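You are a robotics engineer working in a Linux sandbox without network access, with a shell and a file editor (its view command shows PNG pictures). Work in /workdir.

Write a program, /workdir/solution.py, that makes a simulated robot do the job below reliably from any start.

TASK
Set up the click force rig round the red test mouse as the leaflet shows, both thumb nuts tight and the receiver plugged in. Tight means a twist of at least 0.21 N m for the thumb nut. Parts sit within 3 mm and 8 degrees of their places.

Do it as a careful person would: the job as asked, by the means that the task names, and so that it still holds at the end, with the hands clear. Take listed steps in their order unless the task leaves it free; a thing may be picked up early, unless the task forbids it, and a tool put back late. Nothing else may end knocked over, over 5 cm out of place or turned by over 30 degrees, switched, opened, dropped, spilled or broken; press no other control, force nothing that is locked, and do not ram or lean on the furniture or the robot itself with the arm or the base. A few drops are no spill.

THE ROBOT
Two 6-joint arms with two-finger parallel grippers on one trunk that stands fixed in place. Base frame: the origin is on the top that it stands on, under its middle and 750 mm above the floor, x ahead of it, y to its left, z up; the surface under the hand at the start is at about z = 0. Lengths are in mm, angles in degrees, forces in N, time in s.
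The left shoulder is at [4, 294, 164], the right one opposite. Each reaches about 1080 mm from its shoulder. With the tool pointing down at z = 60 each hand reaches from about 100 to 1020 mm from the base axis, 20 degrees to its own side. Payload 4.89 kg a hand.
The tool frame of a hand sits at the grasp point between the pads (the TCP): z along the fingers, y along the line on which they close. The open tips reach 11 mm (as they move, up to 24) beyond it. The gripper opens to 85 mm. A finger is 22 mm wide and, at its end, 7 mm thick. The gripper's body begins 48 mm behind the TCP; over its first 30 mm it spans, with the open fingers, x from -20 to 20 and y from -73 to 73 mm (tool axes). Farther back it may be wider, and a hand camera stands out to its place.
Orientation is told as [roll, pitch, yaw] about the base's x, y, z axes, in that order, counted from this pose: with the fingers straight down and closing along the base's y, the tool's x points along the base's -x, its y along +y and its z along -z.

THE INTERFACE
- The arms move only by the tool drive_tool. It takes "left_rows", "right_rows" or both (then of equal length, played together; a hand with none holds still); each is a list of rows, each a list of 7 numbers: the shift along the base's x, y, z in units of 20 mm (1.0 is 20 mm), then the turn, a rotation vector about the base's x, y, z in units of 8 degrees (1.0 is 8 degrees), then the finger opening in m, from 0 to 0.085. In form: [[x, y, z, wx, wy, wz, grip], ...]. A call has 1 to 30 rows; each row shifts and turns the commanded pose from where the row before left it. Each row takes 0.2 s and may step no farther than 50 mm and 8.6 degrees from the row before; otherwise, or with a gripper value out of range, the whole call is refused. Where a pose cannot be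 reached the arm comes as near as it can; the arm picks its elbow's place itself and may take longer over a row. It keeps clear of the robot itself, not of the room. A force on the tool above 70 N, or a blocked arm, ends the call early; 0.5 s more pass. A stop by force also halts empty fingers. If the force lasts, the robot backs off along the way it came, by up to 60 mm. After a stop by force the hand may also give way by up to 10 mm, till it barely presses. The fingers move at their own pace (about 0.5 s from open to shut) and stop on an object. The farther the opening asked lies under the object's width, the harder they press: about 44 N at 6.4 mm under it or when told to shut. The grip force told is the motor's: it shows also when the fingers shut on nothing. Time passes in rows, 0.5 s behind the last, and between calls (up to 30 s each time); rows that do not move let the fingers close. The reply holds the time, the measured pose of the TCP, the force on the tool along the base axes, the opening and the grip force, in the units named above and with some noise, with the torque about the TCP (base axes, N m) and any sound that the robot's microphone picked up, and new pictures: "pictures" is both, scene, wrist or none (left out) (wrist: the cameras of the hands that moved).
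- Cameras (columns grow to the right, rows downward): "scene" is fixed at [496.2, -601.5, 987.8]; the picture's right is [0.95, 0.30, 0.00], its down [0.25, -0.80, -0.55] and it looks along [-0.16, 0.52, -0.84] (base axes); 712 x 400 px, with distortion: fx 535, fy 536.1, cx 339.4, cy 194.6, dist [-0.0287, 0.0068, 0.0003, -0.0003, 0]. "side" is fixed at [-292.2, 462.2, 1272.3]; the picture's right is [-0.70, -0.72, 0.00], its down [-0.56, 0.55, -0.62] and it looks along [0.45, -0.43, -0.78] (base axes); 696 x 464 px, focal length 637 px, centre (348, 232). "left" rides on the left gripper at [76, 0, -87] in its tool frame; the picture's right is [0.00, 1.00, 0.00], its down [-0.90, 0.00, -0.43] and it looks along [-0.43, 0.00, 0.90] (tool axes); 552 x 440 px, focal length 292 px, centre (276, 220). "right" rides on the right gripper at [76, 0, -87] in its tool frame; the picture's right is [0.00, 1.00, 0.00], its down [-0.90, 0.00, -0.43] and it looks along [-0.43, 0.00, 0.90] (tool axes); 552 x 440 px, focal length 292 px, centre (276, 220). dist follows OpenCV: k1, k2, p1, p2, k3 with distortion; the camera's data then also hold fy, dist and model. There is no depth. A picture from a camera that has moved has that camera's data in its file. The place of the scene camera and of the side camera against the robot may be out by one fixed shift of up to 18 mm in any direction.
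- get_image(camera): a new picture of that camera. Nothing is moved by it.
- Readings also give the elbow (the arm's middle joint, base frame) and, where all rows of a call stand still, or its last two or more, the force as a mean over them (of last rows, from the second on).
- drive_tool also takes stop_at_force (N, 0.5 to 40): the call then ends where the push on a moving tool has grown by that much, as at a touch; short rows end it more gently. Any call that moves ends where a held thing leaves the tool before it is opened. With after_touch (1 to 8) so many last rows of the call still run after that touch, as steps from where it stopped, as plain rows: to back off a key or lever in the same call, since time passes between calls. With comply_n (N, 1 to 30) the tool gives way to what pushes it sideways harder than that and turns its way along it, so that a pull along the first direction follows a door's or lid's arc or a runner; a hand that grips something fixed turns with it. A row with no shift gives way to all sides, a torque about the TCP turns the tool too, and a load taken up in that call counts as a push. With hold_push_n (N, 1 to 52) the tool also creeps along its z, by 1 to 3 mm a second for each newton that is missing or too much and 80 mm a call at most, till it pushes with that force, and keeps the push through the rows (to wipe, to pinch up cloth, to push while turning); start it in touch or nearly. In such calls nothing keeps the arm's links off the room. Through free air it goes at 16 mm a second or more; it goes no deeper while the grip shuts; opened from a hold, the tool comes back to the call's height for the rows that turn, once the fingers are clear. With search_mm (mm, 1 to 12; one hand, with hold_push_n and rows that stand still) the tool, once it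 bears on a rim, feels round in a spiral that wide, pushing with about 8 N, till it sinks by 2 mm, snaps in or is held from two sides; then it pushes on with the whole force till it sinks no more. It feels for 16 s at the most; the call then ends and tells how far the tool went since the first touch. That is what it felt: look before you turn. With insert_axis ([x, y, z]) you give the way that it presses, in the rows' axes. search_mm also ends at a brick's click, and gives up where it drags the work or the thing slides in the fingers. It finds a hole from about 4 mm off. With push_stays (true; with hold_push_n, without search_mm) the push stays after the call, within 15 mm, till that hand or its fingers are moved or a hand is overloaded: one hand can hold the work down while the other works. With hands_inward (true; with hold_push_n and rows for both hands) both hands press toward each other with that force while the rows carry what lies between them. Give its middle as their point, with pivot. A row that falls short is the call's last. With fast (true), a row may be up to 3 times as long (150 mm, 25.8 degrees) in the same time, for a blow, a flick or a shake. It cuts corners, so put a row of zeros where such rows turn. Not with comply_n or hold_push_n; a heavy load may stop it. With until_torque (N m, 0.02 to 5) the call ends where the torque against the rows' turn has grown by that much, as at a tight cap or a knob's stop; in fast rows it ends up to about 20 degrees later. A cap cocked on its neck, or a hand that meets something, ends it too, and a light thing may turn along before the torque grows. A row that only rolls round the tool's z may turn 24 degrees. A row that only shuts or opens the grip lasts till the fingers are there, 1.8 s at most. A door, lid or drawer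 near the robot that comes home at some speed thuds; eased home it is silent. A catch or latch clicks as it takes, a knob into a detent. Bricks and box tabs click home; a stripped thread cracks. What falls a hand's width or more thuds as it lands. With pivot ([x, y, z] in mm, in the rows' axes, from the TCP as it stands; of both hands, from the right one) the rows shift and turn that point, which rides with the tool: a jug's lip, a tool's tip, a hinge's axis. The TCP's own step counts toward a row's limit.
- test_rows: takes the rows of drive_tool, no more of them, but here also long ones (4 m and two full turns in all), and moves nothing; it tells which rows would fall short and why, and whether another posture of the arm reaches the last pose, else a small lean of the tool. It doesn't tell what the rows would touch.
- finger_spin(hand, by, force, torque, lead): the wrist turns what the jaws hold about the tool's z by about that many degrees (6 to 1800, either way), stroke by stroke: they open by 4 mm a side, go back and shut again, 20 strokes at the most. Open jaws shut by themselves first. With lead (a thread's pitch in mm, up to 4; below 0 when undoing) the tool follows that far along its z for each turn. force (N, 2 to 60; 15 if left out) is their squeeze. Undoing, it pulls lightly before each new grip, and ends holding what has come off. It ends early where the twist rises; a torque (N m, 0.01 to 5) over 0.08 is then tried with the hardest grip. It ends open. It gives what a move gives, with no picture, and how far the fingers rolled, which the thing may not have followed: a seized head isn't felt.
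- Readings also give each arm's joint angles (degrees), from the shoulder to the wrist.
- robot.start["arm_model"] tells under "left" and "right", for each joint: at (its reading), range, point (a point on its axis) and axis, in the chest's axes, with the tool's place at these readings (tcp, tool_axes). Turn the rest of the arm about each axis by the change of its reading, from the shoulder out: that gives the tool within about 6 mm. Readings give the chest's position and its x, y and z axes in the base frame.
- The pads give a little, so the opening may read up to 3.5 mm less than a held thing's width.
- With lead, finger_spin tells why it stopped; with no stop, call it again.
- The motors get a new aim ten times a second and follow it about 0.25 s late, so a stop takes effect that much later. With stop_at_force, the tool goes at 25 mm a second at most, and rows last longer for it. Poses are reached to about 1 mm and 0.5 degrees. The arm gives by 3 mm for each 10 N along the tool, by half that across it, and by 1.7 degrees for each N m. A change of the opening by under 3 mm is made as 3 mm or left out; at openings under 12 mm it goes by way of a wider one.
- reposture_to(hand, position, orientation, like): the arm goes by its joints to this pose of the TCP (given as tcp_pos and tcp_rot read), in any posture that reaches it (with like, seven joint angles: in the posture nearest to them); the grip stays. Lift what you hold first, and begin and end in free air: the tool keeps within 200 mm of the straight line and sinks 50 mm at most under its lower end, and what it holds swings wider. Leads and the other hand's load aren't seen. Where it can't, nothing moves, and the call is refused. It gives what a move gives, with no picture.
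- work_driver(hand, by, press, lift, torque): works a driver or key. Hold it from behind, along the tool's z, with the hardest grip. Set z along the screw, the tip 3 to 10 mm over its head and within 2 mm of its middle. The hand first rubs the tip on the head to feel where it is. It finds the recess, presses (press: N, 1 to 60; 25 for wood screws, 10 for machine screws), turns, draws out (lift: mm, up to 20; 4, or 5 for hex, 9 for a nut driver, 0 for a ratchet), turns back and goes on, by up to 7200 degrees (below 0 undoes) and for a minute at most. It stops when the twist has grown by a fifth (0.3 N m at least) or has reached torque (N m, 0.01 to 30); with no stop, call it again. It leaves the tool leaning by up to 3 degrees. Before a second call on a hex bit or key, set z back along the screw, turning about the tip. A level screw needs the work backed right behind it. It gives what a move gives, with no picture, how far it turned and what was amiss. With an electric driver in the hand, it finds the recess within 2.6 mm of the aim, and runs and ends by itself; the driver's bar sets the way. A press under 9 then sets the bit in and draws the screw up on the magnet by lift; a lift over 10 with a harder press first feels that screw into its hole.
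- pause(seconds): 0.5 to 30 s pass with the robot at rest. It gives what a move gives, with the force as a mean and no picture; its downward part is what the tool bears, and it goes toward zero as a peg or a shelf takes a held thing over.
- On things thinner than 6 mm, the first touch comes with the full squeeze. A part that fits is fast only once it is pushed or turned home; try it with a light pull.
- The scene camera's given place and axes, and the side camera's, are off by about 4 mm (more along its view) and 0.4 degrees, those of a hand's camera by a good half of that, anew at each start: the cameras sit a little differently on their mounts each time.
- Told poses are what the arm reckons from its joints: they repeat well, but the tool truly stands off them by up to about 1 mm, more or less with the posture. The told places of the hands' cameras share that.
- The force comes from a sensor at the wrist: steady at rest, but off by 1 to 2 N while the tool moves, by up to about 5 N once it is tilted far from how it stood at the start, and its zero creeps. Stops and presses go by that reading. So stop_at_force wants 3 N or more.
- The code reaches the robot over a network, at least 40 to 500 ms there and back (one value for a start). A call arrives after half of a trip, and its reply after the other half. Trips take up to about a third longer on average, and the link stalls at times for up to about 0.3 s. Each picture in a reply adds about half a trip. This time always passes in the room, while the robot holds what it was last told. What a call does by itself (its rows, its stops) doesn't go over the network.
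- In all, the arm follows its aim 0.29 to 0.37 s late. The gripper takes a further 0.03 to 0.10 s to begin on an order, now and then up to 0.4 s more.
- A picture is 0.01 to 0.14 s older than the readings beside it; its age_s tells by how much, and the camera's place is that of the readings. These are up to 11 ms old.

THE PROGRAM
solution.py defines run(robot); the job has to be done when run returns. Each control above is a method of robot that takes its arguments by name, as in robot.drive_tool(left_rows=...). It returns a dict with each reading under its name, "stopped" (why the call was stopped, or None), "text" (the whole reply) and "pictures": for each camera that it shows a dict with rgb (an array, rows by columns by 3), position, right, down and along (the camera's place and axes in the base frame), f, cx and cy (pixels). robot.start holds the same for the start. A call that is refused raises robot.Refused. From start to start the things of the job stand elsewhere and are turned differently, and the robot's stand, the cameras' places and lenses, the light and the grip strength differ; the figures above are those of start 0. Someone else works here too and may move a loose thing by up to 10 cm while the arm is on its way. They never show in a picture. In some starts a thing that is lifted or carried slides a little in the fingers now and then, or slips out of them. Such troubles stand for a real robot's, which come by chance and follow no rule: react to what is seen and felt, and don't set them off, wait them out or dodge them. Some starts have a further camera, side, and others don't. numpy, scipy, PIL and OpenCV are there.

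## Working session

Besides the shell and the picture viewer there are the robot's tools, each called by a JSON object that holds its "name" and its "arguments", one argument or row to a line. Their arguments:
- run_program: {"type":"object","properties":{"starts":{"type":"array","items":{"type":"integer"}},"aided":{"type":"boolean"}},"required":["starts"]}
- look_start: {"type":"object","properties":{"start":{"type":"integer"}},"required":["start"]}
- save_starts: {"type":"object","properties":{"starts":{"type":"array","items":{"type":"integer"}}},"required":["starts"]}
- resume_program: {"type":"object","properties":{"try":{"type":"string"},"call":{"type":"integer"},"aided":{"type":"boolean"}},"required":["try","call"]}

Start 0 reads:
clock: 0.0
left_tcp_pos: [558.7, 52.2, 351.0]
left_tcp_rot: [-0.1, 0.1, 0.0]
left_force: [0.0, 0.0, 0.0]
left_torque: [0.0, 0.0, 0.0]
left_finger_gap: 85.0
left_finger_force: 0.2
left_joint angles: [23.9, 15.5, 0.0, 71.7, 87.1, 89.9, 23.9]
left_elbow: [161.0, 367.9, 573.9]
right_tcp_pos: [613.7, -483.2, 304.4]
right_tcp_rot: [0.0, 0.0, 0.0]
right_force: [0.0, 0.0, 0.0]
right_torque: [0.0, 0.0, 0.0]
right_finger_gap: 85.0
right_finger_force: 0.1
right_joint angles: [-20.4, 6.9, 0.0, 88.9, 95.8, 90.0, -20.4]
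right_elbow: [110.1, -430.9, 586.0]
chest position: [0.2, -0.1, 164.0]
chest axes: [[1.0, 0.0, 0.0], [0.0, 1.0, 0.0], [0.0, 0.0, 1.0]]
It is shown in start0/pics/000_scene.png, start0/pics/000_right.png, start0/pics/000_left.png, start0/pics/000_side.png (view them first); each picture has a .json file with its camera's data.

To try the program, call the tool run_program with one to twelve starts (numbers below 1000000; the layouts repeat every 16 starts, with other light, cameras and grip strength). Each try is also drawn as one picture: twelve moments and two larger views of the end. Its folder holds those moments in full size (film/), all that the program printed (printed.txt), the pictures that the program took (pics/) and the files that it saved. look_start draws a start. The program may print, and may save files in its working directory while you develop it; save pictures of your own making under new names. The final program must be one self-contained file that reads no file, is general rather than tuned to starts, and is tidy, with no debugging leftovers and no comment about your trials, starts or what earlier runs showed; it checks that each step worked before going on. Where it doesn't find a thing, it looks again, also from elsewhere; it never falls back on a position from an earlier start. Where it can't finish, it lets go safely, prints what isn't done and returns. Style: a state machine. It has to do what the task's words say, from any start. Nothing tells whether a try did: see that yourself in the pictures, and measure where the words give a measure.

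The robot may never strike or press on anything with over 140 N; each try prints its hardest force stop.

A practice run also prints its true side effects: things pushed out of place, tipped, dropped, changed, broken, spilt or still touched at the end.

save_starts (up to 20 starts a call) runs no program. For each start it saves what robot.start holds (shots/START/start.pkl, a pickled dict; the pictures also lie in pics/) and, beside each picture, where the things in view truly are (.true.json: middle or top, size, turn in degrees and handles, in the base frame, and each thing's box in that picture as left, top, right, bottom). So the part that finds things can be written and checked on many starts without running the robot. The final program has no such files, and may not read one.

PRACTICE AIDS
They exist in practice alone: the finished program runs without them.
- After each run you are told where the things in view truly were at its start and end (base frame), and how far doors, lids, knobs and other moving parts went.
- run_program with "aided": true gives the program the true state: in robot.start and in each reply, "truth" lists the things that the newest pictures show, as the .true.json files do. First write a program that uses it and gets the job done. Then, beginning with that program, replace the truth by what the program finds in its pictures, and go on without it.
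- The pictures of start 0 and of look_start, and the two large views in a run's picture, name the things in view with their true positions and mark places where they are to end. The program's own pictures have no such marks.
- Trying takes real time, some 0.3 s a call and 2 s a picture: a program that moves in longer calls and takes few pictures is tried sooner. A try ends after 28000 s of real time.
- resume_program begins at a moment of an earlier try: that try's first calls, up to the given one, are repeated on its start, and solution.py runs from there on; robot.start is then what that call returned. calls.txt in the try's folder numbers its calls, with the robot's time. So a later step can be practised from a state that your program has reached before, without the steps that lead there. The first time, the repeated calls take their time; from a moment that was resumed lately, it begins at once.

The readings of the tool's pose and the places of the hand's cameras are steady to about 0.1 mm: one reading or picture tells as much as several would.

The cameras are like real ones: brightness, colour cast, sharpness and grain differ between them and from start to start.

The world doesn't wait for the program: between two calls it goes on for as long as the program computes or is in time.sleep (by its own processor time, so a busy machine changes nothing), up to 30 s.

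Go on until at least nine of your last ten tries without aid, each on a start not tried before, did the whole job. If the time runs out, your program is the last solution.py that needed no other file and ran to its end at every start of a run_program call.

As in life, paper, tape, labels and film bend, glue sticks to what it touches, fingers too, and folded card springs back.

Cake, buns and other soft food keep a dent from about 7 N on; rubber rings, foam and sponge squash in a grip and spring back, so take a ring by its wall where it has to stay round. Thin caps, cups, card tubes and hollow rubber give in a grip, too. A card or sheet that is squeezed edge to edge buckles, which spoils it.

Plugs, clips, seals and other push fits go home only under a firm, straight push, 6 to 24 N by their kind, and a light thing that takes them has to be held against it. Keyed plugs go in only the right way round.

```bash
cd /workdir; ls -laR . | head -60; cat start0/pics/*.json; nproc; python3 -c "import cv2, scipy, numpy; print(cv2.__version__, scipy.__version__, numpy.__version__)"
```

```text
.:
total 16
drwxr-xr-x  4 agent agent 4096 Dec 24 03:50 .
drwxr-xr-x 22 root  root  4096 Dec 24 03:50 ..
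drwxr-xr-x  2 agent agent 4096 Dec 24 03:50 pics
drwxr-xr-x  3 agent agent 4096 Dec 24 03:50 start0

./pics:
total 8
drwxr-xr-x 2 agent agent 4096 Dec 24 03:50 .
drwxr-xr-x 4 agent agent 4096 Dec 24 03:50 ..

./start0:
total 12
drwxr-xr-x 3 agent agent 4096 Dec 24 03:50 .
drwxr-xr-x 4 agent agent 4096 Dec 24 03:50 ..
drwxr-xr-x 2 agent agent 4096 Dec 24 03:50 pics

./start0/pics:
total 1592
drwxr-xr-x 2 agent agent   4096 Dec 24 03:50 .
drwxr-xr-x 3 agent agent   4096 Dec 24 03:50 ..
-rw-r--r-- 1 agent agent    193 Jan  1  1970 000_left.json
-rw-r--r-- 1 agent agent 354301 Jan  1  1970 000_left.png
-rw-r--r-- 1 agent agent    195 Jan  1  1970 000_right.json
-rw-r--r-- 1 agent agent 312230 Jan  1  1970 000_right.png
-rw-r--r-- 1 agent agent    273 Jan  1  1970 000_scene.json
-rw-r--r-- 1 agent agent 393289 Jan  1  1970 000_scene.png
-rw-r--r-- 1 agent agent    198 Jan  1  1970 000_side.json
-rw-r--r-- 1 agent agent 535717 Jan  1  1970 000_side.png
{"position": [482.3, 52.5, 438.3], "right": [-0.0009, 1.0, -0.0019], "down": [0.9027, 0.0016, 0.4301], "along": [0.4301, -0.0013, -0.9027], "f": 291.5, "cx": 276.0, "cy": 220.0, "age_s": 0.042}{"position": [537.0, -482.8, 392.4], "right": [-0.0008, 1.0, -0.0005], "down": [0.9021, 0.0009, 0.4316], "along": [0.4316, -0.0001, -0.9021], "f": 291.5, "cx": 276.0, "cy": 220.0, "age_s": 0.032}{"position": [496.2, -601.5, 987.8], "right": [0.9543, 0.2989, 0.0], "down": [0.2498, -0.7976, -0.5491], "along": [-0.1641, 0.524, -0.8358], "f": 535.0, "cx": 339.4, "cy": 194.6, "fy": 536.1, "dist": [-0.0287, 0.0068, 0.0003, -0.0003, 0], "model": "radial", "age_s": 0.068}{"position": [-292.2, 462.2, 1272.3], "right": [-0.6968, -0.7173, 0.0], "down": [-0.5622, 0.5461, -0.6211], "along": [0.4455, -0.4327, -0.7838], "f": 637.4, "cx": 348.0, "cy": 232.0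, "age_s": 0.097}2
4.12.0 1.16.1 2.3.5
```

View /workdir/start0/pics/000_scene.png

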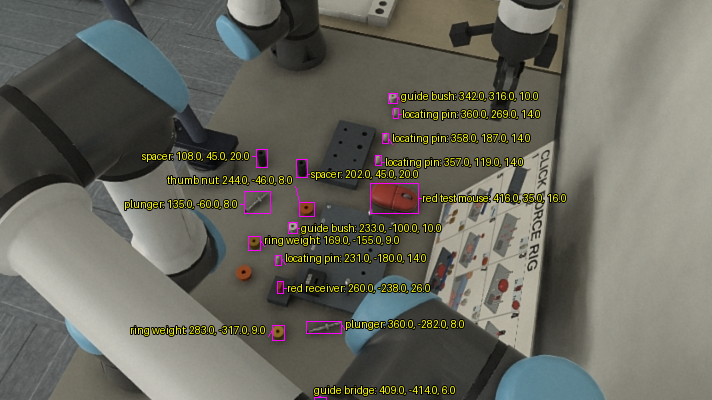

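View /workdir/start0/pics/000_right.png

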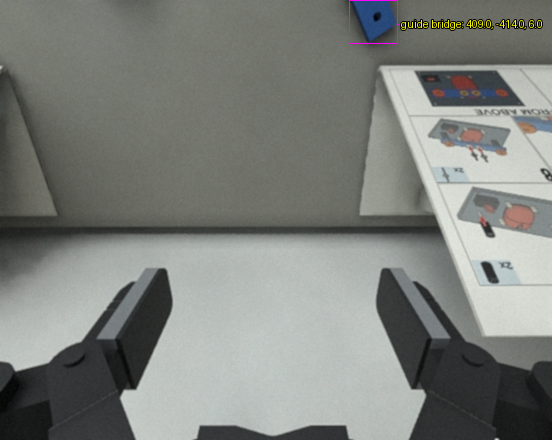

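View /workdir/start0/pics/000_left.png

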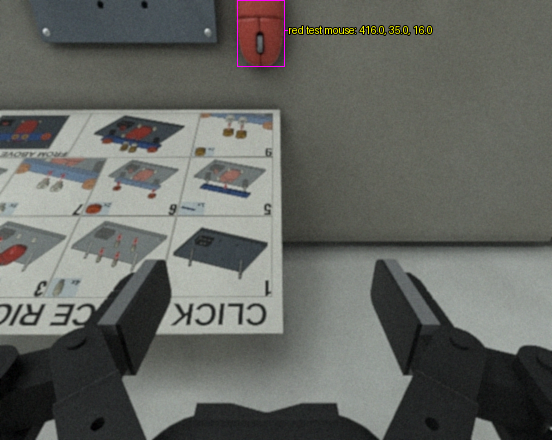

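View /workdir/start0/pics/000_side.png

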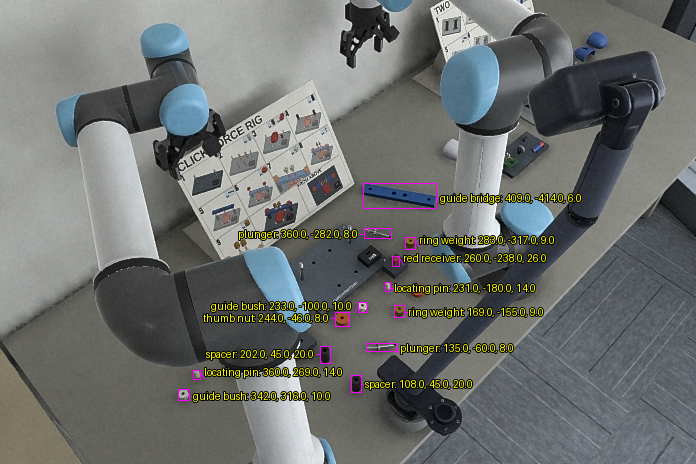

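{"name": "save_starts", "arguments": {
  "starts": [0,1,2,3,4,5,6,7,8,9,10,11,12,13,14,15]
}}

```text
shots/0: start.pkl, pics/000_scene.true.json, pics/000_right.true.json, pics/000_left.true.json, pics/000_side.true.json
shots/1: start.pkl, pics/000_scene.true.json, pics/000_right.true.json, pics/000_left.true.json, pics/000_side.true.json
shots/2: start.pkl, pics/000_scene.true.json, pics/000_right.true.json, pics/000_left.true.json, pics/000_side.true.json
shots/3: start.pkl, pics/000_scene.true.json, pics/000_right.true.json, pics/000_left.true.json, pics/000_side.true.json
shots/4: start.pkl, pics/000_scene.true.json, pics/000_right.true.json, pics/000_left.true.json, pics/000_side.true.json
shots/5: start.pkl, pics/000_scene.true.json, pics/000_right.true.json, pics/000_left.true.json, pics/000_side.true.json
shots/6: start.pkl, pics/000_scene.true.json, pics/000_right.true.json, pics/000_left.true.json, pics/000_side.true.json
shots/7: start.pkl, pics/000_scene.true.json, pics/000_right.true.json, pics/000_left.true.json, pics/000_side.true.json
shots/8: start.pkl, pics/000_scene.true.json, pics/000_right.true.json, pics/000_left.true.json, pics/000_side.true.json
shots/9: start.pkl, pics/000_scene.true.json, pics/000_right.true.json, pics/000_left.true.json, pics/000_side.true.json
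shots/10: start.pkl, pics/000_scene.true.json, pics/000_right.true.json, pics/000_left.true.json, pics/000_side.true.json
shots/11: start.pkl, pics/000_scene.true.json, pics/000_right.true.json, pics/000_left.true.json, pics/000_side.true.json
shots/12: start.pkl, pics/000_scene.true.json, pics/000_right.true.json, pics/000_left.true.json, pics/000_side.true.json
shots/13: start.pkl, pics/000_scene.true.json, pics/000_right.true.json, pics/000_left.true.json, pics/000_side.true.json
shots/14: start.pkl, pics/000_scene.true.json, pics/000_right.true.json, pics/000_left.true.json, pics/000_side.true.json
shots/15: start.pkl, pics/000_scene.true.json, pics/000_right.true.json, pics/000_left.true.json, pics/000_side.true.json
```

```bash
cd /workdir; ls shots/0 shots/0/pics; cat shots/0/pics/000_scene.true.json; echo; cat shots/0/pics/000_side.true.json; python3 -c "
import pickle
d=pickle.load(open('shots/0/start.pkl','rb'))
for k,v in d.items():
    if k=='pictures':
        for c,p in v.items(): print(c,{kk:(vv.shape if kk=='rgb' else vv) for kk,vv in p.items()})
    else: print(k,':',v)
"
```

```text
shots/0:
pics
start.pkl

shots/0/pics:
000_left.json
000_left.png
000_left.true.json
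000_right.json
000_right.png
000_right.true.json
000_scene.json
000_scene.png
000_scene.true.json
000_side.json
000_side.png
000_side.true.json
{"time_s": 0.0, "things": [{"name": "locating pin", "centre": [358.0, 187.0, 14.0], "size": [12.0, 12.0, 28.0], "yaw": -51.0, "tilt": 0, "foot_top_z": [0.0, 29.0], "box": [382, 133, 388, 143]}, {"name": "locating pin", "centre": [360.0, 269.0, 14.0], "size": [12.0, 12.0, 28.0], "yaw": 97.0, "tilt": 0, "foot_top_z": [0.0, 29.0], "box": [393, 108, 398, 118]}, {"name": "locating pin", "centre": [357.0, 119.0, 14.0], "size": [12.0, 12.0, 28.0], "yaw": -136.0, "tilt": 0, "foot_top_z": [0.0, 29.0], "box": [375, 155, 381, 165]}, {"name": "locating pin", "centre": [231.0, -180.0, 14.0], "size": [12.0, 12.0, 28.0], "yaw": -77.0, "tilt": 0, "foot_top_z": [0.0, 29.0], "box": [275, 255, 281, 265]}, {"name": "red test mouse", "centre": [416.0, 35.0, 16.0], "size": [56.0, 100.0, 32.0], "yaw": -90.0, "tilt": 0, "foot_top_z": [0.0, 32.0], "box": [370, 183, 418, 213]}, {"name": "guide bridge", "centre": [409.0, -414.0, 6.0], "size": [190.0, 32.0, 12.0], "yaw": -148.0, "tilt": 0, "foot_top_z": [0.0, 12.0], "box": [314, 397, 326, 404]}, {"name": "spacer", "centre": [108.0, 45.0, 20.0], "size": [20.0, 20.0, 40.0], "yaw": 165.0, "tilt": 0, "foot_top_z": [0.0, 40.0], "box": [256, 149, 267, 167]}, {"name": "guide bush", "centre": [342.0, 316.0, 10.0], "size": [19.0, 19.0, 20.0], "yaw": -45.0, "tilt": 0, "foot_top_z": [0.0, 20.0], "box": [388, 93, 397, 103]}, {"name": "plunger", "centre": [135.0, -60.0, 8.0], "size": [18.0, 18.0, 69.0], "yaw": 147.0, "tilt": 81, "foot_top_z": [-8.0, 24.0], "box": [244, 191, 270, 213]}, {"name": "ring weight", "centre": [169.0, -155.0, 9.0], "size": [22.0, 22.0, 18.0], "yaw": 152.0, "tilt": 0, "foot_top_z": [0.0, 18.0],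 "box": [248, 236, 260, 250]}, {"name": "spacer", "centre": [202.0, 45.0, 20.0], "size": [20.0, 20.0, 40.0], "yaw": 65.0, "tilt": 0, "foot_top_z": [0.0, 40.0], "box": [296, 159, 307, 177]}, {"name": "guide bush", "centre": [233.0, -100.0, 10.0], "size": [19.0, 19.0, 20.0], "yaw": -131.0, "tilt": 0, "foot_top_z": [0.0, 20.0], "box": [288, 222, 297, 233]}, {"name": "plunger", "centre": [360.0, -282.0, 8.0], "size": [18.0, 18.0, 69.0], "yaw": 119.0, "tilt": 81, "foot_top_z": [-8.0, 24.0], "box": [306, 321, 341, 333]}, {"name": "ring weight", "centre": [283.0, -317.0, 9.0], "size": [22.0, 22.0, 18.0], "yaw": -82.0, "tilt": 0, "foot_top_z": [0.0, 18.0], "box": [272, 325, 284, 340]}, {"name": "red receiver", "centre": [260.0, -238.0, 26.0], "size": [16.0, 8.0, 33.0], "yaw": -89.0, "tilt": 0, "foot_top_z": [9.0, 42.0], "box": [277, 281, 283, 293]}, {"name": "thumb nut", "centre": [244.0, -46.0, 8.0], "size": [30.0, 30.0, 15.0], "yaw": 11.0, "tilt": 0, "foot_top_z": [0.0, 15.0], "box": [299, 202, 314, 216]}]}
{"time_s": 0.0, "things": [{"name": "locating pin", "centre": [358.0, 187.0, 14.0], "size": [12.0, 12.0, 28.0], "yaw": -51.0, "tilt": 0, "foot_top_z": [0.0, 29.0]}, {"name": "locating pin", "centre": [360.0, 269.0, 14.0], "size": [12.0, 12.0, 28.0], "yaw": 97.0, "tilt": 0, "foot_top_z": [0.0, 29.0], "box": [193, 370, 200, 379]}, {"name": "locating pin", "centre": [357.0, 119.0, 14.0], "size": [12.0, 12.0, 28.0], "yaw": -136.0, "tilt": 0, "foot_top_z": [0.0, 29.0]}, {"name": "locating pin", "centre": [231.0, -180.0, 14.0], "size": [12.0, 12.0, 28.0], "yaw": -77.0, "tilt": 0, "foot_top_z": [0.0, 29.0], "box": [385, 282, 390, 291]}, {"name": "red test mouse", "centre": [416.0, 35.0, 16.0], "size": [56.0, 100.0, 32.0], "yaw": -90.0, "tilt": 0, "foot_top_z": [0.0, 32.0]}, {"name":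 "guide bridge", "centre": [409.0, -414.0, 6.0], "size": [190.0, 32.0, 12.0], "yaw": -148.0, "tilt": 0, "foot_top_z": [0.0, 12.0], "box": [363, 183, 436, 208]}, {"name": "spacer", "centre": [108.0, 45.0, 20.0], "size": [20.0, 20.0, 40.0], "yaw": 165.0, "tilt": 0, "foot_top_z": [0.0, 40.0], "box": [351, 375, 361, 392]}, {"name": "guide bush", "centre": [342.0, 316.0, 10.0], "size": [19.0, 19.0, 20.0], "yaw": -45.0, "tilt": 0, "foot_top_z": [0.0, 20.0], "box": [178, 389, 189, 400]}, {"name": "plunger", "centre": [135.0, -60.0, 8.0], "size": [18.0, 18.0, 69.0], "yaw": 147.0, "tilt": 81, "foot_top_z": [-8.0, 24.0], "box": [366, 343, 396, 351]}, {"name": "ring weight", "centre": [169.0, -155.0, 9.0], "size": [22.0, 22.0, 18.0], "yaw": 152.0, "tilt": 0, "foot_top_z": [0.0, 18.0], "box": [394, 305, 404, 317]}, {"name": "spacer", "centre": [202.0, 45.0, 20.0], "size": [20.0, 20.0, 40.0], "yaw": 65.0, "tilt": 0, "foot_top_z": [0.0, 40.0], "box": [320, 346, 330, 363]}, {"name": "guide bush", "centre": [233.0, -100.0, 10.0], "size": [19.0, 19.0, 20.0], "yaw": -131.0, "tilt": 0, "foot_top_z": [0.0, 20.0], "box": [358, 302, 367, 312]}, {"name": "plunger", "centre": [360.0, -282.0, 8.0], "size": [18.0, 18.0, 69.0], "yaw": 119.0, "tilt": 81, "foot_top_z": [-8.0, 24.0], "box": [364, 228, 391, 238]}, {"name": "ring weight", "centre": [283.0, -317.0, 9.0], "size": [22.0, 22.0, 18.0], "yaw": -82.0, "tilt": 0, "foot_top_z": [0.0, 18.0], "box": [405, 237, 415, 249]}, {"name": "red receiver", "centre": [260.0, -238.0, 26.0], "size": [16.0, 8.0, 33.0], "yaw": -89.0, "tilt": 0, "foot_top_z": [9.0, 42.0], "box": [392, 256, 399, 266]}, {"name": "thumb nut", "centre": [244.0, -46.0, 8.0], "size": [30.0, 30.0, 15.0], "yaw": 11.0, "tilt": 0, "foot_top_z": [0.0, 15.0], "box": [335, 312, 349, 326]}]}stopped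 : None
text : clock: 0.0
left_tcp_pos: [558.7, 52.2, 351.0]
left_tcp_rot: [-0.1, 0.1, 0.0]
left_force: [0.0, 0.0, 0.0]
left_torque: [0.0, 0.0, 0.0]
left_finger_gap: 85.0
left_finger_force: 0.2
left_joint angles: [23.9, 15.5, 0.0, 71.7, 87.1, 89.9, 23.9]
left_elbow: [161.0, 367.9, 573.9]
right_tcp_pos: [613.7, -483.2, 304.4]
right_tcp_rot: [0.0, 0.0, 0.0]
right_force: [0.0, 0.0, 0.0]
right_torque: [0.0, 0.0, 0.0]
right_finger_gap: 85.0
right_finger_force: 0.1
right_joint angles: [-20.4, 6.9, 0.0, 88.9, 95.8, 90.0, -20.4]
right_elbow: [110.1, -430.9, 586.0]
chest position: [0.2, -0.1, 164.0]
chest axes: [[1.0, 0.0, 0.0], [0.0, 1.0, 0.0], [0.0, 0.0, 1.0]]
clock : 0.0
left_tcp_pos : [558.7, 52.2, 351.0]
left_tcp_rot : [-0.1, 0.1, 0.0]
left_force : [0.0, 0.0, 0.0]
left_torque : [0.0, 0.0, 0.0]
left_finger_gap : 85.0
left_finger_force : 0.2
left_joint angles : [23.9, 15.5, 0.0, 71.7, 87.1, 89.9, 23.9]
left_elbow : [161.0, 367.9, 573.9]
right_tcp_pos : [613.7, -483.2, 304.4]
right_tcp_rot : [0.0, 0.0, 0.0]
right_force : [0.0, 0.0, 0.0]
right_torque : [0.0, 0.0, 0.0]
right_finger_gap : 85.0
right_finger_force : 0.1
right_joint angles : [-20.4, 6.9, 0.0, 88.9, 95.8, 90.0, -20.4]
right_elbow : [110.1, -430.9, 586.0]
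chest position : [0.2, -0.1, 164.0]
chest axes : [[1.0, 0.0, 0.0], [0.0, 1.0, 0.0], [0.0, 0.0, 1.0]]
scene {'position': array([ 496.2, -601.5,  987.8]), 'right': array([0.9543, 0.2989, 0.    ]), 'down': array([ 0.2498, -0.7976, -0.5491]), 'along': array([-0.1641,  0.524 , -0.8358]), 'f': 535.0, 'cx': 339.4, 'cy': 194.6, 'fy': 536.1, 'dist': array([-0.0287,  0.0068,  0.0003, -0.0003,  0.    ]), 'model': 'radial', 'age_s': 0.068, 'rgb': (400, 712, 3)}
right {'position': array([ 537. , -482.8,  392.4]), 'right': array([-8.e-04,  1.e+00, -5.e-04]), 'down': array([9.021e-01, 9.000e-04, 4.316e-01]), 'along': array([ 4.316e-01, -1.000e-04, -9.021e-01]), 'f': 291.5, 'cx': 276.0, 'cy': 220.0, 'age_s': 0.032, 'rgb': (440, 552, 3)}
left {'position': array([482.3,  52.5, 438.3]), 'right': array([-9.0e-04,  1.0e+00, -1.9e-03]), 'down': array([0.9027, 0.0016, 0.4301]), 'along': array([ 0.4301, -0.0013, -0.9027]), 'f': 291.5, 'cx': 276.0, 'cy': 220.0, 'age_s': 0.042, 'rgb': (440, 552, 3)}
side {'position': array([-292.2,  462.2, 1272.3]), 'right': array([-0.6968, -0.7173,  0.    ]), 'down': array([-0.5622,  0.5461, -0.6211]), 'along': array([ 0.4455, -0.4327, -0.7838]), 'f': 637.4, 'cx': 348.0, 'cy': 232.0, 'age_s': 0.097, 'rgb': (464, 696, 3)}
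arm_model : {'left': {'at': [23.89, 15.46, 0.0, 71.68, 87.09, 89.9, 23.93], 'range': [[-170.0, 170.0], [-95.0, 112.0], [0.0, 0.0], [2.0, 164.0], [-66.0, 273.0], [-170.0, 170.0], [-175.0, 175.0]], 'point': [[60.0, 420.0, 0.0], [4.1, 293.8, 0.0], [4.1, 293.8, 0.0], [160.8, 367.7, 409.7], [518.7, 209.1, 429.2], [467.3, 93.0, 429.2], [558.6, 52.4, 329.1]], 'axis': [[0.0, 0.0, -1.0], [0.405, 0.9143, 0.0], [0.0, 0.0, 0.0], [0.405, 0.9143, 0.0], [-0.405, -0.9143, 0.0], [0.9143, -0.405, -0.0008], [0.0015, 0.0013, 1.0]], 'slides': [False, False, False, False, False, False, False], 'tcp': [558.4, 52.2, 187.1], 'tool_axes': [[-1.0, -0.0007, 0.0015], [-0.0007, 1.0, -0.0013], [-0.0015, -0.0013, -1.0]]}, 'right': {'at': [-20.41, 6.87, 0.0, 88.89, 95.77, 90.0, -20.41], 'range': [[-170.0, 170.0], [-95.0, 112.0], [0.0, 0.0], [2.0, 164.0], [-66.0, 273.0], [-170.0, 170.0], [-175.0, 175.0]], 'point': [[60.0, -420.0, 0.0], [108.1, -290.7, 0.0], [108.1, -290.7, 0.0], [110.1, -431.2, 422.0], [475.6, -567.2, 382.6], [519.9, -448.2, 382.6], [613.7, -483.0, 282.6]], 'axis': [[0.0, 0.0, 1.0], [0.3487, 0.9372, 0.0], [0.0, 0.0, 0.0], [0.3487, 0.9372, 0.0], [-0.3487, -0.9372, 0.0], [-0.9372, 0.3487, 0.0], [0.0, 0.0, -1.0]], 'slides': [False, False, False, False, False, False, False], 'tcp': [613.7, -483.0, 140.6], 'tool_axes': [[-1.0, 0.0, 0.0], [0.0, 1.0, 0.0], [0.0, 0.0, -1.0]]}}
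```

```bash
cd /workdir; mkdir -p v; cat > mont.py <<'E'
import sys,cv2,numpy as np
def mont(files,out,cols=2,scale=1):
    ims=[cv2.imread(f) if isinstance(f,str) else f for f in files]
    ims=[cv2.resize(i,None,fx=scale,fy=scale,interpolation=cv2.INTER_CUBIC) if scale!=1 else i for i in ims]
    h=max(i.shape[0] for i in ims);w=max(i.shape[1] for i in ims)
    rows=(len(ims)+cols-1)//cols
    M=np.zeros((rows*h,cols*w,3),np.uint8)
    for k,i in enumerate(ims):
        M[k//cols*h:k//cols*h+i.shape[0],k%cols*w:k%cols*w+i.shape[1]]=i
    cv2.imwrite(out,M)
if __name__=='__main__':
    mont(sys.argv[4:],sys.argv[1],int(sys.argv[2]),float(sys.argv[3]))
E
python3 mont.py v/a.png 2 1.2 shots/{0,1,2,3,4,5}/pics/000_scene.png; python3 mont.py v/b.png 2 1.2 shots/{6,7,8,9,10,11}/pics/000_scene.png;python3 mont.py v/c.png 2 1.2 shots/{12,13,14,15}/pics/000_scene.png shots/{0,1}/pics/000_side.png
```

```text
(no output)
```

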